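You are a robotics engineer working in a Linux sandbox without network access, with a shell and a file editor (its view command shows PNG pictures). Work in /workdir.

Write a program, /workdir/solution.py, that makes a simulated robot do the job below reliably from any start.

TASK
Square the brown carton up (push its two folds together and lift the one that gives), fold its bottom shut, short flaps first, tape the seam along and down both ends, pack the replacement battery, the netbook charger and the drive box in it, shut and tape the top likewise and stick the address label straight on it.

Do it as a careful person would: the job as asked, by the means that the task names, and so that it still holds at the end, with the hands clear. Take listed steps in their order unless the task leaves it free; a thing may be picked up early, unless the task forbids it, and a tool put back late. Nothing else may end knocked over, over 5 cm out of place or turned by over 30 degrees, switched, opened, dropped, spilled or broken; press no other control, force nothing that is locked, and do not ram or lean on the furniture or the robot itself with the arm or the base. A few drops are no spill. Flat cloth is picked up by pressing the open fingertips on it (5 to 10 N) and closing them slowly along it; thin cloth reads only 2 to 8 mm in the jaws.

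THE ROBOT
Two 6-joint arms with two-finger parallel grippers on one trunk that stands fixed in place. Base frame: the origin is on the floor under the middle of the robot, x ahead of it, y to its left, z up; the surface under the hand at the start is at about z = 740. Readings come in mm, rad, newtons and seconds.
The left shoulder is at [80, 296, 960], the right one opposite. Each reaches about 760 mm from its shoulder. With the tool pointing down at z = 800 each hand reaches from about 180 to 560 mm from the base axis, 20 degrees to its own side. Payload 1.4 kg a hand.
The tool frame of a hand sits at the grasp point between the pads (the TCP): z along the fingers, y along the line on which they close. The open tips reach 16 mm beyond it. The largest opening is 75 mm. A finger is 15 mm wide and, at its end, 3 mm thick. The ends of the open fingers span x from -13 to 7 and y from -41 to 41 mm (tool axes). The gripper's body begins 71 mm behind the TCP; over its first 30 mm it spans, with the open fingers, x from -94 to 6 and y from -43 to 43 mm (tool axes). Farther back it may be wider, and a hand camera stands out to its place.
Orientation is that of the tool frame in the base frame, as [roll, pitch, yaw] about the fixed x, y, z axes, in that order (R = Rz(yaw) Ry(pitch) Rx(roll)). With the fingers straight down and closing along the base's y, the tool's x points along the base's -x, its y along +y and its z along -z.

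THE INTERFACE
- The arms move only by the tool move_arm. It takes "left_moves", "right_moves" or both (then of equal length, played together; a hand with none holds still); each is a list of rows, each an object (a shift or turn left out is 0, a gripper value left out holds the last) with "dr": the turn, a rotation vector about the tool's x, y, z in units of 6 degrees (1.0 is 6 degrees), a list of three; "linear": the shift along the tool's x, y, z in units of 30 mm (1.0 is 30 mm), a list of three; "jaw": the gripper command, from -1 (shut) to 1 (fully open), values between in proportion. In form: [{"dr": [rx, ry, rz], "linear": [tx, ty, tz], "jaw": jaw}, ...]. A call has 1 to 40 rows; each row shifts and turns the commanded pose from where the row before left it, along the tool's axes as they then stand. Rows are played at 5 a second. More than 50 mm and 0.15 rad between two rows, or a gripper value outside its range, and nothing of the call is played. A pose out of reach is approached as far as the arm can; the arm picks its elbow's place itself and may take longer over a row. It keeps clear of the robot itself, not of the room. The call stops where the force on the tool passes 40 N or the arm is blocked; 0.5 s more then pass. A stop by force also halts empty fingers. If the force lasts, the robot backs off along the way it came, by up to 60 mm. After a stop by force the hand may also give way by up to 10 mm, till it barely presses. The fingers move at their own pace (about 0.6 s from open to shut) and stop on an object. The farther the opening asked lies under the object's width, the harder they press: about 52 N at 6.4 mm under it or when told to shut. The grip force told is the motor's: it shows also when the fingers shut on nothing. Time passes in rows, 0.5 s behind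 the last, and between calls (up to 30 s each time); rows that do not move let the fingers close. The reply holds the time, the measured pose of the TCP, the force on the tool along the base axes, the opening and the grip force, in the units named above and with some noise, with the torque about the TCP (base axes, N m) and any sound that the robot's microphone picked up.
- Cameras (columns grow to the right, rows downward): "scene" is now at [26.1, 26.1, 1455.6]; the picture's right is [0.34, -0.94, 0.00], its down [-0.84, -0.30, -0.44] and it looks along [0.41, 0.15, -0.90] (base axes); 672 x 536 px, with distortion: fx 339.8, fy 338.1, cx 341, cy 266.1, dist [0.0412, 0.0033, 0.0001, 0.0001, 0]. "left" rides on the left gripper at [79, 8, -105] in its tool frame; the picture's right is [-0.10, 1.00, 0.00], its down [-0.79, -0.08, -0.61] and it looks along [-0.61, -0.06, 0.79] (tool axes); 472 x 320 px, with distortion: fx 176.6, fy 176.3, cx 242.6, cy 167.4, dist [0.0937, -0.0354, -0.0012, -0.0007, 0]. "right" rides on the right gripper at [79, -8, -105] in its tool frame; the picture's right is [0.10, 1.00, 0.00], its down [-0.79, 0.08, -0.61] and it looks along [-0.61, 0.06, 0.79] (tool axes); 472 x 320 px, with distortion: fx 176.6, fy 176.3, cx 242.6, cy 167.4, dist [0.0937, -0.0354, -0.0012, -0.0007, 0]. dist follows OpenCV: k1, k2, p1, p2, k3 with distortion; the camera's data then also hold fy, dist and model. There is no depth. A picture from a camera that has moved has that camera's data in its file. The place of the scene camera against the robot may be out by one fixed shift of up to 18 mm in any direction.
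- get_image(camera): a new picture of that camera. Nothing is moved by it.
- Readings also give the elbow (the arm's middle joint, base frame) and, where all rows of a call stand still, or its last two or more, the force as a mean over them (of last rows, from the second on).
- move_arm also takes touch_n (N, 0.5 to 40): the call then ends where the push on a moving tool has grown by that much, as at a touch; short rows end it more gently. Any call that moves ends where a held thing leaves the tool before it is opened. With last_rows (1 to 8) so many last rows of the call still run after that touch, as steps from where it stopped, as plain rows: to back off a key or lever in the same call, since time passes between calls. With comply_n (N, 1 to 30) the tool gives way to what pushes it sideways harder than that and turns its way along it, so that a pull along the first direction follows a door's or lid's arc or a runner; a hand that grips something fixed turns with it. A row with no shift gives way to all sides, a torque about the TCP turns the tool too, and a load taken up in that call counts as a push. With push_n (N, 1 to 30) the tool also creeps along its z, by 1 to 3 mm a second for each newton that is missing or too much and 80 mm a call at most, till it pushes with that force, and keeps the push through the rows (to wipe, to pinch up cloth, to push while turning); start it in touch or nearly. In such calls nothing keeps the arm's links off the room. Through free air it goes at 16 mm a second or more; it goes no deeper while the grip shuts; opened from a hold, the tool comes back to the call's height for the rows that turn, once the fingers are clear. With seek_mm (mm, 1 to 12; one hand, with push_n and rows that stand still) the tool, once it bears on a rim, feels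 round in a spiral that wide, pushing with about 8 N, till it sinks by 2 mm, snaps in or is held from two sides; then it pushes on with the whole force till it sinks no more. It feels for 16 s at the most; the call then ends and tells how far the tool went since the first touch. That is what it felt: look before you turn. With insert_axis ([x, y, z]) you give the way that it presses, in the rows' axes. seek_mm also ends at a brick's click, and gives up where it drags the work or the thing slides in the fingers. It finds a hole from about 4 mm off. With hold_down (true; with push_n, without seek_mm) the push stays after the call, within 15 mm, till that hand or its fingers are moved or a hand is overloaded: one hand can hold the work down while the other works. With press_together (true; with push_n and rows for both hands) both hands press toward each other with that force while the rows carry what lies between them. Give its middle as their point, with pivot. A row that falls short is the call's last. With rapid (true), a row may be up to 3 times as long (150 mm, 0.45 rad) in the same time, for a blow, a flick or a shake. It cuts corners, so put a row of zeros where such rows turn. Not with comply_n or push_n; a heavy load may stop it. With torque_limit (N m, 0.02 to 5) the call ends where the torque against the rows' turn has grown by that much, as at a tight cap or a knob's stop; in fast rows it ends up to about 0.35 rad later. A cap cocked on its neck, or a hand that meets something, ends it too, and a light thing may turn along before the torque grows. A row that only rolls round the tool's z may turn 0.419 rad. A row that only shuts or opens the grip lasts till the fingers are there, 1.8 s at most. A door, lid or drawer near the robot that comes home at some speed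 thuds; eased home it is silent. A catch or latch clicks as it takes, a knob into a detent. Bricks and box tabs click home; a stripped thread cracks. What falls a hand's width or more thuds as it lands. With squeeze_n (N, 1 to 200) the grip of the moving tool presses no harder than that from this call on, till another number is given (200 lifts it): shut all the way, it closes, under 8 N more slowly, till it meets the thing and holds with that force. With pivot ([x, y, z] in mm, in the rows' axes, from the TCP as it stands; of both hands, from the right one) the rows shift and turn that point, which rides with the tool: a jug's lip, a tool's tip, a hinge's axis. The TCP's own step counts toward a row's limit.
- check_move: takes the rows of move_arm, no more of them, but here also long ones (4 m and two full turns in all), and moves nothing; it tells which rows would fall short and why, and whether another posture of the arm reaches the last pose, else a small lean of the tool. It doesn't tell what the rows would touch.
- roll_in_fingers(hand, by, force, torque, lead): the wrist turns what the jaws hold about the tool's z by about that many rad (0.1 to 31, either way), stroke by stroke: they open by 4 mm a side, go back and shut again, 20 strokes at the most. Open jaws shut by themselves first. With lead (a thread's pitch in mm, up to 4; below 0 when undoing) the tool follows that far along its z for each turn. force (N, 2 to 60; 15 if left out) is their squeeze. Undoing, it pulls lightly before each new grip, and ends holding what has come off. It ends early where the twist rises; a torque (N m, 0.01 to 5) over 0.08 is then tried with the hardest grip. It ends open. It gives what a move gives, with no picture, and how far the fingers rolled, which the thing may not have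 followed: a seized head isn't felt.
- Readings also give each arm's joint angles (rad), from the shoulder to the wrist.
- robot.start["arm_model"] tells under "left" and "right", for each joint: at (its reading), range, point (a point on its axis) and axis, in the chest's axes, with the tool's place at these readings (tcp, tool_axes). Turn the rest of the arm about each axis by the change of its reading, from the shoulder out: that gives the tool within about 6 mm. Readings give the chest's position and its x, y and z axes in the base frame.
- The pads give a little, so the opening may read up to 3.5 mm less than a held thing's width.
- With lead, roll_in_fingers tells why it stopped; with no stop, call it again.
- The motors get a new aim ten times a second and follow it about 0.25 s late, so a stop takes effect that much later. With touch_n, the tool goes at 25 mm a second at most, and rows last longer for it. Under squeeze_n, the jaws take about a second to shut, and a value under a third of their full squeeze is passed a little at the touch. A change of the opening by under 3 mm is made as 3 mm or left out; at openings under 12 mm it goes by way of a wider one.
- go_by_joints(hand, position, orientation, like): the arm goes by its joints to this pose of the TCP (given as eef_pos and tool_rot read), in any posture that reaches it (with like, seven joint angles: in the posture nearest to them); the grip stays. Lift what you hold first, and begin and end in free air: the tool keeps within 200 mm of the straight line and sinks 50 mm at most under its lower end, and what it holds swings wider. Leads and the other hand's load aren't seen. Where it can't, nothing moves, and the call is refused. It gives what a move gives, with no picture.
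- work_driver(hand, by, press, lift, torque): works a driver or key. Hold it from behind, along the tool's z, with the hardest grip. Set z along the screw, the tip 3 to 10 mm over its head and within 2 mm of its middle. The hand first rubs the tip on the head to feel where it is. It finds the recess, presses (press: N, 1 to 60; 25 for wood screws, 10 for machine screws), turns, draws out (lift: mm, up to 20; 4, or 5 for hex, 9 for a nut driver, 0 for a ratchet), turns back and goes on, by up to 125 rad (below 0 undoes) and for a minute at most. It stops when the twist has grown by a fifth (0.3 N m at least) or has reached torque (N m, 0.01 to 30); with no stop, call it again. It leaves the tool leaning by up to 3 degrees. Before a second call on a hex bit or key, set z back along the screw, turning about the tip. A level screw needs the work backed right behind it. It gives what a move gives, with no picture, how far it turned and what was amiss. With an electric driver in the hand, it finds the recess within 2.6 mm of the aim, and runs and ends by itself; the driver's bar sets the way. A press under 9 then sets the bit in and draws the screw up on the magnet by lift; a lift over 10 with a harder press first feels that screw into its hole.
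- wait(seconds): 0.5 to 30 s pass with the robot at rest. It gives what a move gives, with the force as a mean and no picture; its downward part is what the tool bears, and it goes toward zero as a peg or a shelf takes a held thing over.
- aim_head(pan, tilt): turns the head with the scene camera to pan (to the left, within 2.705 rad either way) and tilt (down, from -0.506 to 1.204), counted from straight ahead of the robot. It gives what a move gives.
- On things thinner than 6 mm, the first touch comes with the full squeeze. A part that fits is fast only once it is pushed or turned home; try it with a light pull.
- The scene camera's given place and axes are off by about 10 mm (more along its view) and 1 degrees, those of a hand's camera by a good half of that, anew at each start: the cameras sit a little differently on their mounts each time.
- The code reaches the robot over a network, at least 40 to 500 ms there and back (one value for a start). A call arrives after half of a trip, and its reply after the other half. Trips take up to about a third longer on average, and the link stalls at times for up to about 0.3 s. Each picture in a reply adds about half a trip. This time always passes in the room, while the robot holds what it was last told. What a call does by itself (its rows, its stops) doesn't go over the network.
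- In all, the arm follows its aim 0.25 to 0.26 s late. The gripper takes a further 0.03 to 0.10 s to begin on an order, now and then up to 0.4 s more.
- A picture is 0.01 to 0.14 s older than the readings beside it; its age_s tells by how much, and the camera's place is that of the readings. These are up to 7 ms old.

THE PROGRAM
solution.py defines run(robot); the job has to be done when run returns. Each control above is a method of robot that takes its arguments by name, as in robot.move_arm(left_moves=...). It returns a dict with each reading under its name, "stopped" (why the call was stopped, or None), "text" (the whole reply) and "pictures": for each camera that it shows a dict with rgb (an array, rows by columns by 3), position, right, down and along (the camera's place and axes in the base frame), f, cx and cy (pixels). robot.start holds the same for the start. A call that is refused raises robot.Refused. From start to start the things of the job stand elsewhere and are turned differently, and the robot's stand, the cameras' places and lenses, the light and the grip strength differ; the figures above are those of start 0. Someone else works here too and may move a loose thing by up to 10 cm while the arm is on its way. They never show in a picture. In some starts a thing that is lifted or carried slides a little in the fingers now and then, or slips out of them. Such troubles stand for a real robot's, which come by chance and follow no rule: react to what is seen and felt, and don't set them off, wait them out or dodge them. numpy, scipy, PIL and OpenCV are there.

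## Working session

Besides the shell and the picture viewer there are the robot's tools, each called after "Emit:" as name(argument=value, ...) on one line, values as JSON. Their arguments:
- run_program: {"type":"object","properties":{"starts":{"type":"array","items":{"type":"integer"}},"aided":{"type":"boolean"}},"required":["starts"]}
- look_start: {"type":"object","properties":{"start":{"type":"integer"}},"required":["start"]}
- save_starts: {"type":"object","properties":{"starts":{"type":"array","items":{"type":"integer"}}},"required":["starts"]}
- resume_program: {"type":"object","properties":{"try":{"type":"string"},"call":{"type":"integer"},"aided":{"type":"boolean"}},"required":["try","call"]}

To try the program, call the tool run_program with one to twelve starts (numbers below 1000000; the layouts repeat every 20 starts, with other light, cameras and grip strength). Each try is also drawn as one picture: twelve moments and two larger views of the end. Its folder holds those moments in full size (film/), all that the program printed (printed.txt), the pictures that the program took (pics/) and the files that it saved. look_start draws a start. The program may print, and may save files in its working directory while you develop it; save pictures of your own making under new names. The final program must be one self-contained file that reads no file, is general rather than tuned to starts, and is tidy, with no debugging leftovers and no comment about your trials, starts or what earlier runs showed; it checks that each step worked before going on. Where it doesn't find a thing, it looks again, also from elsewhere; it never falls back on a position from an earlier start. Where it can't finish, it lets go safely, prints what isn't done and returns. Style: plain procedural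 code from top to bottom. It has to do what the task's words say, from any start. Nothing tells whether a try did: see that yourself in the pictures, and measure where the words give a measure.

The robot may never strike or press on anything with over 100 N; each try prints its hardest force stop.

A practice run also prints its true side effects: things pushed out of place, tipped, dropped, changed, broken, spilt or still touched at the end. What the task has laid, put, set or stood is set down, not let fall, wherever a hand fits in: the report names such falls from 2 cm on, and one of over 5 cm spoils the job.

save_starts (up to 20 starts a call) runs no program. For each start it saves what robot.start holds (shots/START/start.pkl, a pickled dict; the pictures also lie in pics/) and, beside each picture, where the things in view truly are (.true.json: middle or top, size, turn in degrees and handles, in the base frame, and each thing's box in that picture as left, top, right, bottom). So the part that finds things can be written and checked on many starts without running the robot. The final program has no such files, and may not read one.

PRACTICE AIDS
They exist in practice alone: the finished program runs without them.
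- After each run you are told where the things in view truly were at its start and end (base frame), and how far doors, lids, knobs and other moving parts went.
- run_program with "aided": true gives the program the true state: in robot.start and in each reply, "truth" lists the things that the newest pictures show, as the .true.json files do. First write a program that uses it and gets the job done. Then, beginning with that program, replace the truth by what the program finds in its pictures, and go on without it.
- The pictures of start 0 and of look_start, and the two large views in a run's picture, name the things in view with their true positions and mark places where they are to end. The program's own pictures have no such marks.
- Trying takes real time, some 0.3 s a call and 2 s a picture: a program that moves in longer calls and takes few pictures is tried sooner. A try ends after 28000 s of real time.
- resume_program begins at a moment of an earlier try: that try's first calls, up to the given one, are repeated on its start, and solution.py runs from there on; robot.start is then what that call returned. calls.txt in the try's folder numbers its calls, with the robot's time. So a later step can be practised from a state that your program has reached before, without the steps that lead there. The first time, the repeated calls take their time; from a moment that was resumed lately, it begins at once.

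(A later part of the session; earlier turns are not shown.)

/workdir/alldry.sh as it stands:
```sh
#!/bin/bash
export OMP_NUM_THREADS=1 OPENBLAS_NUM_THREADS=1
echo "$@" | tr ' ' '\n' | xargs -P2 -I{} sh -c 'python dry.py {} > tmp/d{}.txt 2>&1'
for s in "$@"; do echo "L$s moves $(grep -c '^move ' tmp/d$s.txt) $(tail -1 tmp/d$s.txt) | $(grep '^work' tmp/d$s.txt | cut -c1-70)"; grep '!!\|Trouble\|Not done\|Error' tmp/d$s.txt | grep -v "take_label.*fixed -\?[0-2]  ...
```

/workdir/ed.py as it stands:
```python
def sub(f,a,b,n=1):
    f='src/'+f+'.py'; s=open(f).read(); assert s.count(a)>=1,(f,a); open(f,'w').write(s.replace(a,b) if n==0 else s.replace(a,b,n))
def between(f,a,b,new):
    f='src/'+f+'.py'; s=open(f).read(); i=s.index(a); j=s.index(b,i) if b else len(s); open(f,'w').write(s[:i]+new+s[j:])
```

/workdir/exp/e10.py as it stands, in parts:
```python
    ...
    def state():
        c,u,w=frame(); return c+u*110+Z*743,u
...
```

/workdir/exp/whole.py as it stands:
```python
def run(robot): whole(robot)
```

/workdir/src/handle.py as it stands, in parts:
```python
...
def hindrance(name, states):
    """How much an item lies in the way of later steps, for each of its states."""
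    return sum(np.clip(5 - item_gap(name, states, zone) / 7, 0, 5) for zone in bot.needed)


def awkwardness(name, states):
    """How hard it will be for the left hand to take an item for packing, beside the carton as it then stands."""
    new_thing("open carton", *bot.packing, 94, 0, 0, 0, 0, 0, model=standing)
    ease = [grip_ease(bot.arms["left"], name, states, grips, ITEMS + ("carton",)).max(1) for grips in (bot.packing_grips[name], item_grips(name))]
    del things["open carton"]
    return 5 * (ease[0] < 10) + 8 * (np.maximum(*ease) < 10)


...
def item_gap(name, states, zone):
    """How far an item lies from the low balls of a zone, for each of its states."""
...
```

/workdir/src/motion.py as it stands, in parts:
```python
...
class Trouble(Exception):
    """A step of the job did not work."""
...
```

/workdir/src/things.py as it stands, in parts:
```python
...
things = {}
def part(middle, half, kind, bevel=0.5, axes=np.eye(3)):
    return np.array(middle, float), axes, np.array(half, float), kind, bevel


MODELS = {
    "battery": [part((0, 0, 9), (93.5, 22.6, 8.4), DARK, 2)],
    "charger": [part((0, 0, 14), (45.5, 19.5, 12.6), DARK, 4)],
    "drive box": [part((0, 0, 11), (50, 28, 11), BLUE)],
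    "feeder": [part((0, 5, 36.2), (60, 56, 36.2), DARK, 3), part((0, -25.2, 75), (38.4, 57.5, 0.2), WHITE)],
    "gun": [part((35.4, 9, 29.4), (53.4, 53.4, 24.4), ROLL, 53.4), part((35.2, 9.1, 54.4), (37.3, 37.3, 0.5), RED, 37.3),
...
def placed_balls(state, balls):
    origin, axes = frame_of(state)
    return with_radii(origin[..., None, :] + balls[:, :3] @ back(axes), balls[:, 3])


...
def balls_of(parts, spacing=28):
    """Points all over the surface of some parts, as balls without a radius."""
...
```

```bash
cd /workdir && cat tmp/d11.txt | cut -c1-200 | tail -50; cat src/handle.py
```

```text
===== 6 lay the tape gun ready t None
ready [ 523.4 -501.7    7. ] [ 508.4 -516.7   37. ] 20.24807650117227
turn gun [ 523.4 -501.7    7. ] [ 508.4 -516.7   37. ] [ 41.4  50.5  29.8   7.8 -80.4 -79.5 -82.2 -85.7]
take gun right 21.5
===== 7 tape the bottom t None
take gun right 21.5
29.999999999999993 [ 88.    0.  177.9]
   (-134, -36) [ 0.  0. -0.] [-0. -0.  0.]
   (-126, -36) [ 0.  0. -0.] [ 1. -0.  0.]
   (-125, -36) [-0.  0.  0.] [ 6. -0.  0.]
   (-125, -26) [-0.  0. -0.] [ 6. -0.  1.]
   (-125, -13) [ 0.  0. -0.] [ 5. -0.  1.]
   (-126, -11) [ 0.  0. -0.] [-0. -0.  1.]
   (-126, 18) [ 0.  0. -0.] [-0. -0.  0.]
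   (-102, 19) [ 0.  0. -0.] [-0. -0.  0.]
   (-97, 13) [ 0. -0. -0.] [-0. -0. -1.]
   (-95, 12) [-0. -0.  0.] [ 1. -0. -6.]
   (-85, 12) [ 0.  0. -0.] [  1.  -0. -11.]
   (-55, 12) [ 0.  0. -0.] [  1.  -0. -11.]
   (-20, 12) [ 0.  0. -0.] [  1.  -0. -11.]
   (15, 12) [-0.  0. -0.] [  1.  -0. -11.]
   (55, 12) [-0.  0. -0.] [  1.  -0. -11.]
34.999999999999986 [-60.   -9.2 178.4]
   (85, 12) [-0. -0. -0.] [  1.  -0. -10.]
   (98, 12) [-0. -0.  0.] [ 1. -0. -6.]
   (100, 13) [-0.  0. -0.] [-0. -0. -1.]
   (112, 17) [-0.  0. -0.] [-0. -0.  0.]
   (130, 12) [-0.  0. -0.] [-0. -0.  0.]
   (129, -14) [-0.  0. -0.] [-0. -0.  0.]
   (125, -17) [-0.  0. -0.] [-1. -0.  0.]
   (125, -19) [-0.  0.  0.] [-6. -0.  0.]
   (125, -32) [-0.  0.  0.] [-6. -0. -1.]
   (125, -44) [-0.  0.  0.] [-6. -0. -1.]
   (126, -42) [-0.  0. -0.] [-1. -0.  0.]
   (127, -40) [-0.  0. -0.] [-1. -0.  0.]
   (135, -40) [ 0.  0. -0.] [-0. -0.  0.]
   (160, -35) [ 0.  0. -0.] [-0. -0.  0.]
rips [ 7. 12. 10.]
===== 8 tip the carton over t None
tipping [430.3 159.9 180. ] score -1 way 2 tools 28
move battery -176 left [577. 184.  96.] [ 427. -272.  141.] 45.0 ()
Trouble: no room for the battery
tipping [430.3 159.9 180. ] score -1 way 2 tools 28
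move battery -176 left [577. 184.  96.] [ 427. -272.  141.] 45.0 ()
Trouble: no room for the battery
tipping [430.3 159.9 180. ] score -1 way 2 tools 28
move battery -176 left [577. 184.  96.] [ 427. -272.  141.] 45.0 ()
Trouble: no room for the battery
Not done 8 tip the carton over
dry end, calls 230 cpu 45

# ---------------------------------------------------------------- finding, sliding and carrying things

def refit(view, thing, widest):
    """Fit a thing to a view, looking for it farther and farther off. Tells the share of its edges that fit."""
    expected, found = thing.state.copy(), []
    spread = vec(12, 12, 8, 0.01, 4, 4, 8, 8, 3)[:len(expected)]
    all_round = np.arange(-90, 270 if thing.name == "gun" else 90, 7.5)
    for reach, turns in ((0, ()), (35, np.arange(-20, 21, 4)), (125, np.arange(-48, 49, 6)), (300, all_round)):
        if reach <= widest and (not found or max(fit for fit, _ in found) < 0.64):
            thing.state = expected.copy()
            if reach:
                search(view, thing, expected[0] + vec(-reach, reach), expected[1] + vec(-reach, reach), expected[2] + turns)
            fit = adjust([view], [thing], [(thing.state, thing.state.copy(), spread)], (8, 5, 3))[0]
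            found.append((fit - min(apart(thing.state, expected), 120) / 1500, thing.state))
    fit, thing.state = max(found, key=lambda one: one[0])
    if fit<0.6 or len(found)>1 or not callable(thing.model) and fit<0.7: print('   fit',thing.name,view.camera,*['%.2f'%f for f,_ in found],thing.state)
    if fit < 0.42:
        thing.state = expected
    return fit


def seek(name):
    """Look all round for a thing that has fallen or doesn't show: with the head, then with the empty hands."""
    thing, found = things[name], []
    expected = thing.state.copy()
    spots = vec(*expected[:2], TABLE) + grid_of((-120, 0, 120), (-120, 0, 120), (15,))
    empty = [arm for arm in bot.arms.values() if not len(arm.holds)]
    for arm, pose in [(None, None)] + [(arm, pose) for arm in empty for pose in survey_poses(arm, spots, 2)]:
        thing.state = expected.copy()
        park(*[one for one in empty if one is not arm])
        if arm:
            travel(arm, pose)
        found.append((refit(look(arm.side if arm else "scene"), thing, 300), thing.state))
        if found[-1][0] > 0.55:
            break
    fit, thing.state = max(found, key=lambda one: one[0]); print('seek',name,found)
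    if fit < 0.42:
        raise Trouble("the %s is not to be seen" % name)
    bot.fallen.discard(name)
    park(*empty)


def locate(name, camera="scene"):
    """Find a thing anew, also where it has been moved. Tells how far it lay from where it was thought to be.

    Where a hand's camera doesn't show it, the hands make way for the head's, and come back if it is still there."""
    thing = things[name]
    expected = thing.state.copy()
    if camera == "scene" or refit(look(camera), thing, 125) < 0.42:
        poses = [(arm, arm.goal) for arm in bot.arms.values() if not len(arm.holds)]
        park(*[arm for arm, _ in poses])
        if refit(look("scene"), thing, 300) < 0.42:
            seek(name)
        if camera != "scene":
            if apart(thing.state, expected) > 14:
                return np.inf
            thing.state = expected
            for arm, pose in poses:
                reach(arm, pose)
    return apart(thing.state, expected)


def tell_apart(state, shapes):
    """Find the carton anew near a state, in that one of some shapes which fits best. A shape is a model and its angles."""
    park(*bot.arms.values())
    view, found = look("scene"), []
    for model, angles in shapes:
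        carton = new_thing("carton", *state[:3], *angles, model=model)
        found.append((refit(view, carton, 125), carton))
    fit, things["carton"] = max(found, key=lambda one: one[0]); print('shapes',[round(f,2) for f,_ in found],things["carton"].state)
    if fit < 0.42:
        locate("carton")


def still_there(name):
    """Whether a thing is where it was, as far as it shows past the arms. If not, it is found anew; a false alarm is kept in mind."""
    thing = things[name]
    expected = thing.state.copy()
    refit(look("scene"), thing, 125)
    seen, thing.state = thing.state, expected
    if min(apart(seen, expected), apart(seen, thing.mirage)) < 12:
        return True
    if locate(name) < 12:
        thing.mirage = seen
    return False


def has_changed(before):
    """Whether the picture shows the carton as it is now thought to be, rather than as it was before. It is found anew."""
    park(*bot.arms.values())
    view, after = look("scene"), things["carton"]
    fit = refit(view, after, 125)
    things["carton"] = before
    if fit < 0.55 and refit(view, before, 125) > max(fit + 0.1, 0.5):
        return False
    things["carton"] = after
    if fit < 0.42:
        locate("carton")
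    return True


def look_round():
    """See whether things are still where they were, and find those that have been moved or have fallen."""
    park(*bot.arms.values())
    for name in list(bot.fallen):
        seek(name)
    view = look("scene")
    for thing in things.values():
        expected = thing.state.copy()
        if thing.name == "carton":
            if refit(view, thing, 125) < 0.42:
                locate("carton")
        elif refit(view, thing, 0) > 0.5 or refit(view, thing, 125) < 0.6 or apart(thing.state, expected) < 12:
            thing.state = expected
        else: print('moved',thing.name,expected,thing.state)


def apart(a, b):
    """The distance between two states, with a degree counted as 1.5 mm."""
    return size((a[..., :3] - b[..., :3]) * vec(1, 1, 1.5))


def tip_pose(point, R, at=TIP):
    return point - apply(R, at), R


def backed(pose, by):
    """A pose drawn back along the fingers."""
    return pose[0] - pose[1][..., 2] * by, pose[1]


def within(frame, pose):
    return frame[0] + apply(frame[1], pose[0]), frame[1] @ pose[1]


def raised(pose, by):
    return pose[0] + Z * by, pose[1]


def reach(arm, pose):
    travel(arm, pose)
    settle(arm)


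def press(arm, path, push, **options):
    """Follow a path in touch with something."""
    return follow((arm, path, push), learn=False, **options)


def leave(*moves):
    """Stop pushing and leave from where the hands have got to. Each move is an arm and its shift."""
    poses = [pose_of(arm) for arm, _ in moves]
    follow(*[(arm, [(p, R)] * 2 + line((p, R), (p + by, R), 12), np.zeros(3)) for (arm, by), (p, R) in zip(moves, poses)], learn=False)


def let_off(arm, by):
    leave((arm, by))


def tools(tilts, turns=30, rolls=30):
    """Tool orientations at these angles from straight down, leaning to all sides and rolled all ways."""
    return np.array([turn(Z, az) @ turn(-Y, tilt) @ turn(Z, roll) @ tool_axes(-Z, X) for tilt in tilts
                     for az in (range(0, 360, turns) if tilt else (0,)) for roll in range(0, 360, rolls)])


def tilt_of(R):
    return np.degrees(np.arccos(np.clip(-R[..., 2, 2], -1, 1)))


def states_between(a, b, step=8.0):
    return a[:3] + (b[:3] - a[:3]) * np.r_[0, eased(int(apart(a, b) / step) + 2)][:, None]


def way_round(a, b, step=8.0):
    """States along which the standing carton is slid from one to another, on a curve that clears what stays in its place."""
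    footprint = balls_of([part(Z * 50, (113, 73, 25), CARD)], 20)
    straight, bulges = states_between(a, b, step), grid_of(range(-90, 31, 30), range(-60, 61, 30), (0,))
    if room_for(straight, footprint)[0].min() > 22:
        return straight
    ways = straight + bulges[:, None] * np.sin(np.linspace(0, np.pi, len(straight)))[:, None]
    return max(ways, key=lambda way: min(room_for(way[1:-1], footprint)[0].min(), on_table(way).min() - 50, 22) - size(way - straight).max() / 20)


def rub(moves, force):
    """Press fingertips on a thing, take it along and leave it. Each move is an arm and its poses."""
    def nearer(arm, end):
        p, R = pose_of(arm)
        return arm.goal[0] + (end[0] - p) * vec(1, 1, 0), turn(Z, np.degrees(rotvec(end[1] @ R.T)[2])) @ arm.goal[1]

    follow(*[(arm, line(arm.goal, raised(path[0], 8), 10)) for arm, path in moves])
    follow(*[(arm, line(arm.goal, path[0], 4) + path[:1] * 2, -Z * force) for arm, path in moves], learn=False)
    follow(*[(arm, path, (unit(path[-1][0] - path[0][0] + 1e-6) / 2 - Z) * force) for arm, path in moves], learn=False)
    for _ in range(2):
        follow(*[(arm, line(arm.goal, nearer(arm, path[-1]), 4), arm.push) for arm, path in moves], learn=False)
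    follow(*[(arm, [pose_of(arm)] * 2, -Z * force * 0.8) for arm, _ in moves], learn=False)
    leave(*[(arm, Z * 50) for arm, _ in moves])


def on_spots(spots, R):
    """The poses of all these orientations with the lowest edge of the fingertips on each of some spots."""
    return tuple(np.concatenate(one) for one in zip(*[tip_pose(spot + Z * 7.5 * np.abs(R[:, 2, :1]), R) for spot in spots]))


def slide(name, goal, spots, jaw, force=5, R=tools((0, 15, 30, 42))):
    """Slide a thing to a goal state by pressing the fingertips on one of some spots of its top."""
    thing = things[name]
    flat = thing.model is MODELS[name]
    poses = on_spots(spots, R[np.abs(R[:, 2, 1]) * jaw < 1])
    for _ in range(3):
        ends = placed(np.array([thing.state[:3], goal[:3]])[:, None], poses)
        ease = {side: np.min([ease_of(arm, raised(ends, z), (name, "table"), NOBODY, jaw) for z in (0, 50)], axis=(0, 1)).clip(None, 20) - tilt_of(poses[1]) / 8
                for side, arm in bot.arms.items()}
        arm = bot.arms[max(SIDES, key=lambda side: ease[side].max())]
        pose = picked(poses, ease[arm.side].argmax())
        if ease[arm.side].max() < -4:
            raise Trouble("the %s is out of reach" % name)
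        park(other(arm))
        arm.jaw = jaw
        reach(arm, raised(placed(thing.state, pose), 50))
        if locate(name, arm.side) > 25 if flat else not still_there(name):
            continue
        way = states_between if flat or thing.model is lying else way_round
        rub([(arm, [placed(state, pose) for state in way(thing.state, goal)])], force)
        thing.state[:3] = goal[:3]; cshow('slid',DBG.aid)
        locate(name, arm.side if flat else "scene")
        if apart(thing.state, goal) < 14:
            break


def item_grips(name, tilts=range(-45, 46, 15), shifts=(0,)):
    """Poses of a hand that holds an item across its width, in the item's frame."""
    flip, tilt, shift = grid_of((1, -1), tilts, shifts).T
    R = turn(Y, tilt) @ tool_axes(-Z, X * flip[:, None])
    height = 4 + 7.5 * np.abs(R[:, 2, 0]) + max(0, 2 * MODELS[name][0][2][2] - 22)
    return tip_pose(np.c_[shift, 0 * shift, height] + R[:, :, 2] * vec(8, 0, 0), R)


def open_for(name):
    return min(75, 2 * MODELS[name][0][2][1] + 20)


def held_balls(model, grip, spacing=28):
    balls = balls_of(model, spacing)
    return np.c_[(balls[:, :3] - grip[0]) @ grip[1], np.full(len(balls), 2.0)]


def grip_seen(arm, name, grip, cameras):
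    """The hand's pose in the frame of what it holds, as some cameras show it: the thing may have slid between the pads."""
    views, (p, R) = [look(camera) for camera in cameras], pose_of(arm)

    def slid(by):
        return shifted(grip, np.r_[grip[1] @ by[:3], grip[1] @ np.radians(by[3:])])

    def model(by):
        at, axes = slid(by)[0], R @ slid(by)[1].T
        return [(p + axes @ (middle - at) - Z * TABLE, axes @ own, *rest) for middle, own, *rest in MODELS[name]]

    thing = SimpleNamespace(model=model, state=np.zeros(9))
    free = [(thing.state, 0, vec(1e-3, 1e-3, 1e-3, 6, 0.7, 5, 0.7, 4, 0.7))] + [(view.nudge, 0, 2 * NUDGE_SPREAD) for view in views]
    fits = adjust(views, [thing], free, (9, 6, 4, 3))
    print('   in hand',name,cameras,np.round(fits,2),thing.state[3:]); DBG.held=thing
    return slid(thing.state[3:]) if max(fits) > 0.4 else grip


def take(arm, name, grip, jaw, widths, squeeze, load):
    """Grip a thing. Tells whether it is in the hand; it is not if it had been moved or the jaws missed it."""
    thing = things[name]
    arm.jaw = jaw
    reach(arm, backed(placed(thing.state, grip), 55))
    if locate(name, arm.side) > 20:
        return False
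    pose = placed(thing.state, grip)
    go(arm, *backed(pose, 30), step=10)
    stopped = go(arm, *pose, step=7, learn=False); brief(arm,'at')
    if not stopped and lag(arm) < 7:
        settle(arm)
    set_jaw(arm, 0, squeeze_n=squeeze)
    print('take',name,arm.side,arm.width)
    if stopped or np.abs(arm.width - widths).min() > 5:
        set_jaw(arm, jaw)
        go(arm, *backed(pose, 55), step=10, learn=False)
        return False
    arm.holds, arm.load = held_balls(MODELS[name], grip), (load[0], (load[1] - grip[0]) @ grip[1])
    arm.held = SimpleNamespace(name=name, state=things.pop(name).state, grip=grip, jaw=jaw, width=arm.width)
    return True


def dropped(arm):
    """Note that what the hand held now lies somewhere under it, on the table or in the open carton. Tells its name."""
    held, carton = arm.held, things["carton"]
    p, R = pose_of(arm)
    axes = R @ held.grip[1].T
    p = p - axes @ held.grip[0]
    origin, carton_axes = frame_of(carton.state)
    inside = carton.model is standing and carton.state[3] < 120 and (np.abs((p - origin) @ carton_axes)[:2] < HALF[:2]).all()
    if held.name not in ITEMS or not inside:
        new_thing(held.name, *p[:2], np.degrees(np.arctan2(axes[1, 0], axes[0, 0])))
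        bot.fallen.add(held.name)
    arm.held, arm.holds, arm.load = None, (), None
    return held.name


def set_down(arm, pose, jaw):
    """Lower what the hand holds from a little above a pose till it rests, and open the jaws."""
    go(arm, *raised(pose, 2), step=6, learn=False)
    arm.load = None
    press(arm, [raised(pose, 1), pose, pose], np.zeros(3))
    arm.held, arm.holds = None, ()
    set_jaw(arm, jaw)


def put_down(arm, goal):
    """Lay what the hand holds on the table."""
    held = arm.held
    travel(arm, raised(placed(goal, held.grip), 40))
    pose = placed(goal, grip_seen(arm, held.name, held.grip, (arm.side,)))
    go(arm, *raised(pose, 20), step=8)
    settle(arm)
    set_down(arm, pose, held.jaw)
    new_thing(held.name, *goal)
    go(arm, *backed(pose, 55), step=10)
    locate(held.name, arm.side); tshow(held.name)


WEIGHTS = {"battery": 3.0, "charger": 1.8, "drive box": 1.3}


def take_item(arm, name, grip):
    half = MODELS[name][0][2]
    return take(arm, name, grip, open_for(name), 2 * half[1:] - 1, 14 if name == "drive box" else 35, (WEIGHTS[name], Z * half[2]))


def grip_ease(arm, name, states, grips, without=()):
    """The ease of each grip on an item in each state."""
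    poses = placed(states[:, None], grips)
    return np.minimum(*[ease_of(arm, pose, ("table",), NOBODY, open_for(name), without + (name,)) for pose in (poses, backed(poses, 55))])


def fetch_nearer(name):
    """Slide an item that no grip reaches to where one does."""
    now, balls = things[name].state, balls_of(MODELS[name])
    states = now + grid_of(range(-135, 76, 15), range(-75, 76, 15), (0,))
    ease = np.min([np.max([grip_ease(arm, name, states, item_grips(name)).max(1) for arm in bot.arms.values()], axis=0),
                   on_table(placed_balls(states, balls)).min(1) + 20] + [
                   gaps(placed_balls(on_way, balls), skip=(name, "table")).min(1) + 5 for on_way in (states, (states + now) / 2)], axis=0)
    slide(name, states[np.argmax(np.minimum(ease, 20) - apart(states, now) / 20)], [Z * 2 * MODELS[name][0][2][2]], 0)


def hindrance(name, states):
    """How much an item lies in the way of later steps, for each of its states."""
    return sum(np.clip(5 - item_gap(name, states, zone) / 7, 0, 5) for zone in bot.needed)


def awkwardness(name, states):
    """How hard it will be for the left hand to take an item for packing, beside the carton as it then stands."""
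    new_thing("open carton", *bot.packing, 94, 0, 0, 0, 0, 0, model=standing)
    ease = [grip_ease(bot.arms["left"], name, states, grips, ITEMS + ("carton",)).max(1) for grips in (bot.packing_grips[name], item_grips(name))]
    del things["open carton"]
    return 5 * (ease[0] < 10) + 8 * (np.maximum(*ease) < 10)


def best_move(name, zone, handy, movable):
    """The best way to put an item down outside a zone: score, arm, grip and goal. The movable items may have to give way."""
    grips, now = item_grips(name), things[name].state
    states = grid_of(np.arange(bot.table[0] + 12, 600, 25), np.arange(bot.table[1] - 14, -400, -24), now[2] + np.arange(-90, 91, 15))
    states = states[(item_gap(name, states, zone) > 16) & (apart(states, now) > 20)]
    spread = placed_balls(states, balls_of(MODELS[name], 50))
    room = gaps(spread, skip=movable + (name, "table")).min(1)
    cost = apart(states, now) / 100 + np.clip(50 - room, 0, 30) / 6 + sum(3 * (thing_gap(spread, things[item]).min(1) < 35) for item in movable)
    cost += 99 * ((room < 20) | (on_table(spread).min(1) < -12)) + (0 if handy else hindrance(name, states))
    states, cost = (a[np.argsort(cost)[:min(1200, (cost < 99).sum())]] for a in (states, cost))
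    if handy:
        cost += sum(40 * (grip_ease(bot.arms["left"], name, states, some, movable).max(1) < 10) for some in (handy, grips))
    else:
        cost += awkwardness(name, states)
    options = [(-np.inf, None, None, None)]
    for arm in bot.arms.values():
        here = np.minimum(grip_ease(arm, name, now[None], grips)[0], 18)
        if here.max() > 2 and len(states):
            some = picked(grips, here > 2)
            ease = np.minimum(grip_ease(arm, name, states, some, movable), here[here > 2])
            score = ease * 0.7 - 100 * (ease < 2) - cost[:, None] - tilt_of(some[1]) / 12
            i, k = np.unravel_index(score.argmax(), score.shape)
            options.append((score[i, k], arm, picked(some, k), states[i]))
    return max(options, key=lambda option: option[0])


def move_item(name, zone, handy=None, movable=()):
    """Put an item down outside a zone; if there is room, also off the places needed later and where it is handy for packing.

    With handy, some grips, it goes where the left hand can take it by one of these, or else at all."""
    for _ in range(6):
        score, arm, grip, goal = best_move(name, zone, handy, movable)
        if arm is None:
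            print('fetch',name,things[name].state)
            fetch_nearer(name)
            continue
        print('move',name,round(score),arm.side,things[name].state.round(),goal.round(),tilt_of(grip[1]).round(),movable)
        if score < -70:
            raise Trouble("no room for the " + name)
        now = things[name].state[None]
        before, after = (hindrance(name, state[None]) + 8 * (awkwardness(name, state[None]) > 8) for state in (things[name].state, goal))
        if not handy and item_gap(name, now, zone) > 10 and after > before - 2:
            return
        place = placed_balls(goal, balls_of([part(Z, MODELS[name][0][2] + vec(12, 20, 0), UNSEEN)], 14))
        in_way = [item for item in movable if item_gap(item, things[item].state[None], place) < 10]
        if in_way or movable and grip_ease(arm, name, goal[None], stacked([grip])) < 5:
            for item in in_way:
                move_item(item, np.vstack([zone, place]))
            movable = ()
            continue
        park(other(arm))
        if take_item(arm, name, grip):
            go(arm, *raised(arm.goal, 45), step=10)
            put_down(arm, goal)
            return
    raise Trouble("the %s could not be moved" % name)


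def items_after(name):
    return tuple(item for item in ITEMS[ITEMS.index(name) + 1:] if item in things)


def item_gap(name, states, zone):
    """How far an item lies from the low balls of a zone, for each of its states."""
    low = zone[zone[:, 2] - zone[:, 3] < TABLE + 45]
    cells = np.unique((low[:, :2] / 14).round(), axis=0) * 14
    origin, axes = frame_of(states)
    x, y = np.moveaxis(np.abs((cells - origin[:, None, :2]) @ axes[:, :2, :2]) - MODELS[name][0][2][:2], -1, 0)
    return corner_gap(x, y).min(1)


def clear(zone):
    """Move the items out of a zone."""
    for name in ITEMS:
        if name in things and item_gap(name, things[name].state[None], zone)[0] < 10:
            move_item(name, zone)
```

```bash
cd /workdir && grep -n "^move\|^=====\|tipping\|^work\|packing\|fetch\|table" tmp/d11.txt | cut -c1-200 | head -40; cat src/tip.py; sed -n 1,200p src/pack.py
```

```text
2:===== 0 plan the work t None
3:work 9 [410.  40. 170.] [-54.8  20.    6. ] 123.21005888312965 13.60339063741921
5:tipping [430. 160. 180.] score 5 way 0 tools 28
6:===== 1 make room t None
7:move battery -7 left [409. 269.  96.] [577. 184.  96.] 0.0 ('charger', 'drive box')
8:move drive box -29 left [552. 193. 163.] [327. 136. 118.] 15.0 ()
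10:move battery -4 left [409. 269.  96.] [577. 184.  96.] 0.0 ()
12:move charger 1 left [461.  60. 149.] [ 302. -176.   89.] 15.0 ('drive box',)
14:move drive box -21 left [327. 136. 118.] [352. 232. 148.] 0.0 ()
16:===== 2 square the carton up t None
21:===== 3 stand it bottom up t None
24:===== 4 fold the bottom's short flaps t None
34:===== 5 fold the bottom's long flaps t None
44:===== 6 lay the tape gun ready t None
48:===== 7 tape the bottom t None
82:===== 8 tip the carton over t None
83:tipping [430.3 159.9 180. ] score -1 way 2 tools 28
84:move battery -176 left [577. 184.  96.] [ 427. -272.  141.] 45.0 ()
86:tipping [430.3 159.9 180. ] score -1 way 2 tools 28
87:move battery -176 left [577. 184.  96.] [ 427. -272.  141.] 45.0 ()
89:tipping [430.3 159.9 180. ] score -1 way 2 tools 28
90:move battery -176 left [577. 184.  96.] [ 427. -272.  141.] 45.0 ()

# ---------------------------------------------------------------- tipping the carton on its side
# It tips toward +y of its frame. One hand pushes high up; the other first blocks its foot and then lets it down its fingers.


def tipped(angle, y, z):
    """A point of the carton, measured from the edge on which it turns, when it has tipped by an angle."""
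    return Y * HALF[1] + turn(-X, angle) @ vec(0, y, z)


def pushing(angle):
    return tipped(angle, -2 * HALF[1] - 3, 142)


def catching(angle):
    return tipped(angle, np.interp(angle, [0, 18, 24, 36, 50], [6, 6, 11, 22, 4]), np.interp(angle, [18, 34, 50], [24, 120, 134]))


def tipped_carton(angle):
    return [part(tipped(angle, -HALF[1], 82), (113, 73, 82), CARD, axes=turn(-X, angle))]


def tipping_arms(state):
    """The arm that pushes and the one that catches."""
    return list(bot.arms.values())[::-1 if frame_of(state)[1][1, 1] > 0 else 1]


def tipping_tools(state):
    pusher, catcher = tipping_arms(state)
    pushes = [(tipped_carton(angle), pushing(angle)) for angle in (0, 18, 42, 42, 42)]
    catches = [(tipped_carton(angle), point) for angle, point in (
        (0, catching(0)), (18, catching(18)), (40, catching(50)), (0, catching(85)), (0, catching(85) + Y * 55))]
    return best_pair(ranked_tools(pusher, state, pushes, Y - Z), ranked_tools(catcher, state, catches, -Y - Z * 0.7, tools((45, 52, 60), 15)))


def tipping_space():
    return balls_of([part((0, 82, 30), (113, 155, 30), CARD), part((0, 290, 15), (45, 55, 15), CARD)], 40)


def on_its_side(state):
    return state[..., :3] + frame_of(state)[1][..., 1] * (HALF[1] + FLAP + HALF[2])


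def tipping_place(now):
    """A state near the carton's from which it can be tipped, and then taken by its flap."""
    states = now[:3] + np.vstack([grid_of(range(-160, 41, 20), range(-180, 181, 20), np.arange(-30, 31, 10) + half) for half in (0, 180)])
    cost = apart(states, facing(states, now)) / 25 + 4 * (apart(states, facing(states, now)) > 1)
    clear, in_way = room_for(states, tipping_space())
    ease = np.min([clear - 8, room_for((states + facing(states, now)) / 2, balls_of([part(Z * 30, (113, 73, 30), CARD)], 60))[0],
                   on_table(placed_balls(states, balls_of([part(Y * 82, (113, 155, 1), CARD)], 400))).min(1) - 8], axis=0)
    states, cost, ease, in_way = (a[ease > 0] for a in (states, cost, ease, in_way))
    fork = [least_ease(arm, on_its_side(states), fork_poses(side, 94)[::3], 58) for arm in bot.arms.values() for side in (1, -1)]
    score = np.minimum(np.minimum(ease, np.max(fork, axis=0) - 5), 15) - cost - 3 * in_way
    best = np.argsort(-score)[:14]
    k=best[np.argmax([score[k] + min(tipping_tools(states[k])[0], 14) for k in best])]; print('tipping',states[k],'score %.0f way %d tools %.0f'%(score[k],in_way[k],tipping_tools(states[k])[0]))
    return states[best[np.argmax([score[k] + min(tipping_tools(states[k])[0], 14) for k in best])]]


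def tip_over():
    """Slide the upturned carton to where there is room, and lay it on its side."""
    carton = things["carton"]
    if carton.model is lying:
        return
    for trial in range(5):
        state = tipping_place(carton.state)
        goal = facing(carton.state, state)
        if apart(goal, carton.state) > 1 and trial < 3:
            clear(np.vstack([swept(carton.state, goal, (113, 73, 30)), placed_balls(state, tipping_space())]))
            trailing = 25 * unit(carton.state[:2] - goal[:2] + 1e-6) @ frame_of(goal)[1][:2, :2]
            slide("carton", goal, [vec(*trailing, 164)], 75, 4)
            continue
        state = facing(state, carton.state)
        clear(placed_balls(state, tipping_space()))
        hands = list(zip(tipping_arms(state), tipping_tools(state)[1], (pushing, catching)))
        for (arm, R, point), off in zip(hands, (-22, 22)):
            arm.jaw = 0
            reach(arm, placed(state, tip_pose(point(0) + Y * off, R)))
        if still_there("carton"):
            break
    else:
        raise Trouble("the carton does not stay in its place")
    (pusher, pusher_R, _), (catcher, catcher_R, _) = hands
    checkpoint('t'); print([(R[:,2].round(1),R[:,0].round(1)) for _,R,_ in hands])
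    go(catcher, *tip_path(state, catcher_R, [catching(0)])[0], step=6)
    go(pusher, *tip_path(state, pusher_R, [pushing(0) - Y * 5])[0], step=6)
    settle(pusher, catcher)
    for a, b in ((0, 18), (18, 34), (34, 43)):
        angles = np.arange(a, b, 1.5) + 1.5
        follow((pusher, tip_path(state, pusher_R, map(pushing, angles))),
               (catcher, tip_path(state, catcher_R, map(catching, np.interp(angles, [0, 30, 40], [0, 30, 50])))), learn=False)
        cshow('tip%d'%b,DBG.aid); brief(pusher); brief(catcher)
    follow((catcher, tip_path(state, catcher_R, map(catching, np.arange(52, 86, 2.5)))), learn=False)
    cshow('low',DBG.aid); brief(catcher)
    follow((catcher, tip_path(state, catcher_R, [catching(85) * vec(1, 1, 0) + vec(0, y, 6) for y in range(4, 61, 4)])), learn=False)
    cshow('out',DBG.aid); brief(catcher)
    new_thing("carton", *on_its_side(state), 94, 0, 0, 0, 0, 0, model=lying)
    follow(*[(arm, line(arm.goal, raised(backed(arm.goal, 30), 30))) for arm in (pusher, catcher)])
    if not has_changed(carton):
        raise Trouble("the carton did not tip over")

# ---------------------------------------------------------------- packing
# All three items lie on the carton's floor, where the short flaps can be folded down over them.

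SLOTS = {"battery": vec(0, 32), "charger": vec(58, -13), "drive box": vec(-50, -18)}
FLOOR = 7.5


def laying(name, slot):
    """Ways to lay an item in a slot of the carton, leaning away from the wall: the grips, the item's poses, the hand's clearance and their costs."""
    half = MODELS[name][0][2]
    grips = item_grips(name, range(-30, 31, 6), range(-21, 22, 7) if name == "battery" else range(-27, 28, 9))
    k, about_turn, lean = grid_of(range(len(grips[0])), (0, 180), (15,) if name == "battery" else range(0, 26, 5)).astype(int).T
    grips = picked(grips, k)
    laid = np.r_[slot, FLOOR] + Z * half[1] * np.sin(np.radians(lean))[:, None], turn(X, lean * np.sign(slot[1])) @ turn(Z, about_turn)
    balls = balls_at(within(laid, grips), hand_balls(2 * half[1] + 8)[SHANK])
    gap = ((vec(110, 70) - np.abs(balls[..., :2])).min(-1) - balls[..., 3] + 7 * (SHANK < 12)).min(1)
    cost = np.abs(grips[0][:, 0] + 8 * grips[1][:, 0, 2]) / 20 + lean / 20
    keep = gap > 4
    return picked(grips, keep), picked(laid, keep), gap[keep], cost[keep]


def entering(arm, state, name, laid, grip):
    """The hand high over the carton, where it leans to its shoulder to reach, then inside it over the slot, then at the slot."""
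    outward = unit((state[..., :3] - vec(80, 296 if arm.side == "left" else -296, 0)) * vec(1, 1, 0))
    origin, axes = placed(state, (laid[0] * vec(0.5, 0.5, 0), laid[1]))
    axes = turn(np.cross(outward, Z), 18.0) @ axes
    over = origin + Z * (182 + np.abs(axes[..., 2, :]) @ (MODELS[name][0][2] * vec(1, 1, 0)))[..., None], axes
    inside = laid[0] * vec(1, 0.7, 1) + Z * 60, laid[1]
    return [within(pose, grip) for pose in (over, placed(state, inside), placed(state, laid))]


def packing_score(arm, states, name, way):
    """How well each way does for each state of the carton. The wrist too must pass between the flaps."""
    grips, laid, gap, cost = way
    poses = entering(arm, states[:, None], name, laid, grips)
    ease = np.min([ease_of(arm, pose, (), NOBODY, 60, ITEMS + ("carton",)) for pose in poses], axis=0)
    wrist = body(arm, joints_for(arm, *poses[-1])[0], holds=())[..., 20:24, :]
    origin, axes = frame_of(states[:, None])
    wrist[..., :3] = (wrist[..., :3] - origin[..., None, :]) @ axes
    inside = (vec(110, 70) - np.abs(wrist[..., :2])).min(-1)
    wrist_gap = (corner_gap(inside, wrist[..., 2] - 164) - wrist[..., 3]).min(-1) + 6
    return np.minimum(np.minimum(ease + 4, 14), np.minimum(gap, wrist_gap)) - cost


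def packing_plan(states):
    """For each state of the carton, how well the left hand can pack it, and how the slots are then mirrored."""
    mirrors = grid_of((1, -1), (1, -1))
    scores = np.array([np.min([packing_score(bot.arms["left"], states, name, laying(name, slot * mirror)).max(1) for name, slot in SLOTS.items()], axis=0)
                       for mirror in mirrors])
    return scores.max(0), mirrors[scores.argmax(0)]


def packing_place():
    """Where the upright carton can be packed and its short flaps folded."""
    states = grid_of(range(320, 401, 20), range(0, 121, 20), np.arange(30, 83, 7.5))
    footprint = balls_of([part(Z * 40, (113, 73, 40), CARD)])
    clear, in_way = room_for(states, footprint)
    ease = np.min([folding_ease(states, 94), clear - 15, on_table(placed_balls(states, footprint)).min(1)], axis=0).clip(None, 15)
    cost = 3 * in_way + apart(states, facing(states, bot.work)) / 40
    score = np.full(len(states), -np.inf)
    for batch in np.array_split(np.argsort(cost - ease), 30):
        if score.max() < (ease - cost)[batch[0]]:
            packing = [3 * packing_plan(states[batch] + shift)[0] for shift in (vec(0, 5, -3), vec(5, -5, 3))]
            score[batch] = np.min(packing + [ease[batch]], axis=0) - cost[batch]
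    return states[score.argmax()]


def packing_grips(state):
    """For each item, the grips by which the left hand can best pack it."""
    mirror, grips = packing_plan(state[None])[1][0], {}
    for name, slot in SLOTS.items():
        way = laying(name, slot * mirror)
        grips[name] = picked(way[0], np.argsort(-packing_score(bot.arms["left"], state[None], name, way)[0])[:10])
    return grips


def snug(arm, pose, way):
    """Push the battery that the hand has just laid against the wall, with shut fingers that swing about the wrist.

    If they come down on it, they start from farther off."""
    wrist = pose[0] + pose[1] @ vec(-44, 0, -167)
    *starts, end = [(wrist + swing @ (pose[0] - wrist) + Z * 3, swing @ pose[1]) for swing in turn(np.cross(Z, way), vec(15, 21, 2.5))]
    set_jaw(arm, 0)
    for start in starts:
        if start is not starts[0]:
            go(arm, *raised(arm.goal, 30), step=6, learn=False)
        go(arm, *raised(start, 30), step=6)
        settle(arm); brief(arm,'s0')
        go(arm, *start, step=6, learn=False); brief(arm,'s1')
        if pose_of(arm)[0][2] < start[0][2] + 8:
            break
    press(arm, line(start, end, 4) + [end] * 2, way * 2); brief(arm,'s2')
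    press(arm, line(end, raised(starts[0], 25), 6), np.zeros(3))


def pack_item(name, slot):
    """Put an item in its slot, or first where the hand can take it for that. A packed item no longer counts among the things."""
    carton, way = things["carton"], laying(name, slot)
    scores = {side: packing_score(arm, carton.state[None, :3], name, way)[0] for side, arm in bot.arms.items()}
    reachable = {side: scores[side] + np.minimum(grip_ease(arm, name, things[name].state[None], way[0])[0] - 6, 0) * 2 for side, arm in bot.arms.items()}
    arm = bot.arms[max(SIDES, key=lambda side: reachable[side].max())]
    print('pack',name,slot,arm.side,[v.max().round() for v in (*scores.values(),*reachable.values())])
    enough = min(scores["left"].max() - 1.5, 6)
    if reachable[arm.side].max() < enough:
        move_item(name, swept(carton.state, carton.state, (130, 100, 30)), picked(way[0], scores["left"] > enough), items_after(name))
        return
    grip, laid = (picked(poses, reachable[arm.side].argmax()) for poses in way[:2])
    park(other(arm))
    if not take_item(arm, name, grip):
        return
    go(arm, *raised(arm.goal, 45), step=10)
    locate("carton")
    reach(arm, entering(arm, carton.state[:3], name, laid, grip)[0])
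    grip = grip_seen(arm, name, grip, (arm.side,))
    above, inside, end = entering(arm, carton.state[:3], name, laid, grip)
    go(arm, *above, step=8)
    go(arm, *inside, step=9)
    settle(arm)
    axes = frame_of(carton.state)[1]
    for _ in range(3):
        go(arm, *raised(end, 26), step=6)
        settle(arm)
        go(arm, *raised(end, 2), step=6, learn=False)
        brief(arm); nearest(arm)
        if lag(arm) < 9:
            break
        end = end[0] + 4 * axes[:, :2] @ np.sign(slot), end[1]
    set_down(arm, end, 2 * MODELS[name][0][2][1] + 11)
    to_wall = axes[:, 1] * np.sign(slot[1])
    go(arm, end[0] + Z * 32 + to_wall * 2, step=5, learn=False); brief(arm,'up')
    settle(arm, within=4)
    if name == "battery":
        snug(arm, end, to_wall)
    go(arm, *inside, step=8)
    go(arm, *above, step=12)
    laidshow(arm,name)


def reaching_ease(name, without=()):
    return max(grip_ease(arm, name, things[name].state[None], item_grips(name), without).max() for arm in bot.arms.values())


def make_way(name):
    """Draw the open carton aside where it bars the way to an item, and lay the item in a better place."""
    carton = things["carton"]
    now, free = carton.state.copy(), min(reaching_ease(name, ("carton",)), 10)
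    states, footprint = now[:3] + grid_of((-40, 0, 40), range(-240, 241, 30), (0,)), balls_of([part(Z * 40, (113, 73, 40), CARD)])
    states = states[np.minimum(room_for(states, footprint)[0], on_table(placed_balls(states, footprint)).min(1)) > 12]
    scores = []
    for state in states:
        carton.state[:3] = state
        scores.append(min(reaching_ease(name), free) - apart(state, now) / 40)
    carton.state = now
    drag(states[np.argmax(scores)])
    move_item(name, swept(bot.packing, bot.packing, (130, 100, 30)))


def pack():
    carton = things["carton"]
    for name, slot in SLOTS.items():
        for _ in range(6):
            if name not in things:
                break
            if reaching_ease(name) < min(reaching_ease(name, ("carton",)) - 5, 2):
                make_way(name)
            if packing_plan(carton.state[None, :3])[0][0] < 3:
                drag(packing_place())
            if all(item in things for item in ITEMS):
                bot.mirror = packing_plan(carton.state[None, :3])[1][0]
            pack_item(name, slot * bot.mirror)
        if name in things:
            raise Trouble("the %s could not be packed" % name)
```

```bash
cd /workdir && export OMP_NUM_THREADS=1 OPENBLAS_NUM_THREADS=1 && cat > tmp/e.py <<'EOF'
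from ed import *
between('handle','''        if score < -70:
            raise Trouble("no room for the " + name)''','''        place = placed_balls(goal, balls_of([part(Z, MODELS''','''        now = things[name].state[None]
        gap = -np.inf if handy else item_gap(name, now, zone)[0]
        if score < -70:
            if gap > 1:
                return
            raise Trouble("no room for the " + name)
        before, after = (hindrance(name, state) + 8 * (awkwardness(name, state) > 8) for state in (now, goal[None]))
        if gap > 10 and after > before - 2:
            return
''')
EOF
PYTHONPATH=. python tmp/e.py; sed -n '/^def move_item/,/^def items_after/p' src/handle.py; ./mk.sh exp/whole.py && ./alldry.sh 11 15; sed -n '/^def balls_of/,/^def /p' src/things.py src/room.py
```

```text
def move_item(name, zone, handy=None, movable=()):
    """Put an item down outside a zone; if there is room, also off the places needed later and where it is handy for packing.

    With handy, some grips, it goes where the left hand can take it by one of these, or else at all."""
    for _ in range(6):
        score, arm, grip, goal = best_move(name, zone, handy, movable)
        if arm is None:
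            print('fetch',name,things[name].state)
            fetch_nearer(name)
            continue
        print('move',name,round(score),arm.side,things[name].state.round(),goal.round(),tilt_of(grip[1]).round(),movable)
        now = things[name].state[None]
        gap = -np.inf if handy else item_gap(name, now, zone)[0]
        if score < -70:
            if gap > 1:
                return
            raise Trouble("no room for the " + name)
        before, after = (hindrance(name, state) + 8 * (awkwardness(name, state) > 8) for state in (now, goal[None]))
        if gap > 10 and after > before - 2:
            return
        place = placed_balls(goal, balls_of([part(Z, MODELS[name][0][2] + vec(12, 20, 0), UNSEEN)], 14))
        in_way = [item for item in movable if item_gap(item, things[item].state[None], place) < 10]
        if in_way or movable and grip_ease(arm, name, goal[None], stacked([grip])) < 5:
            for item in in_way:
                move_item(item, np.vstack([zone, place]))
            movable = ()
            continue
        park(other(arm))
        if take_item(arm, name, grip):
            go(arm, *raised(arm.goal, 45), step=10)
            put_down(arm, goal)
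            return
    raise Trouble("the %s could not be moved" % name)


def items_after(name):
L11 moves 7 dry end, calls 248 cpu 52 | work 9 [410.  40. 170.] [-54.8  20.    6. ] 123.21005888312965 13.6033
Trouble: the battery is out of reach
Trouble: the battery is out of reach
Trouble: the battery is out of reach
Not done 8 tip the carton over
L15 moves 3 dry end, calls 483 cpu 51 | work 8 [425.  80. 165.] [ 7.8 22.6  6.4] 134.1359510706548 14.79357656
def balls_of(parts, spacing=28):
    """Points all over the surface of some parts, as balls without a radius."""
    balls = []
    for middle, axes, half, _, bevel in parts:
        grid = np.stack(np.meshgrid(*[np.linspace(-1, 1, int(2 * h / spacing) + 2) for h in half]), -1).reshape(-1, 3)
        grid = grid[np.abs(grid).max(1) == 1] * half
        core = np.clip(grid[:, :2], bevel - half[:2], half[:2] - bevel)
        grid[:, :2] = core + (grid[:, :2] - core) * (bevel / np.maximum(size(grid[:, :2] - core), bevel))[:, None]
        balls.append(np.c_[middle + grid @ axes.T, np.zeros(len(grid))])
    return np.vstack(balls)

# ---------------------------------------------------------------- keeping clear of things

HAND = np.array([(-12, 22, -86, 26), (-12, -22, -86, 26), (-72, 22, -86, 26), (-72, -22, -86, 26), (-44, 0, -125, 36),
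                 (20, 0, -128, 10), (48, 0, -124, 10), (90, 0, -112, 21)], float)     # balls: tool x, y, z, radius
FINGER = np.array([(0, 2, 10, 6), (-4, 3, -3, 8), (-10, 5, -20, 12), (-16, 8, -38, 16), (-10, 14, -58, 17),
                   (-40, 10, -60, 15)], float)
CHEST = part((0, 0, 800), (163, 435, 63), UNSEEN)
SHOULDERS = np.array([(52, 300, 957, 71), (52, -300, 957, 71)], float)
NECK = part((0, 0, 1200), (45, 45, 300), UNSEEN, 30)
PARKED = vec(-0.95, 0.0, 1.25, 1.2, np.pi / 2, 0)
NOBODY = np.array([[0, 0, -999, 1.0]])


def hand_balls(jaw, holds=()):
```

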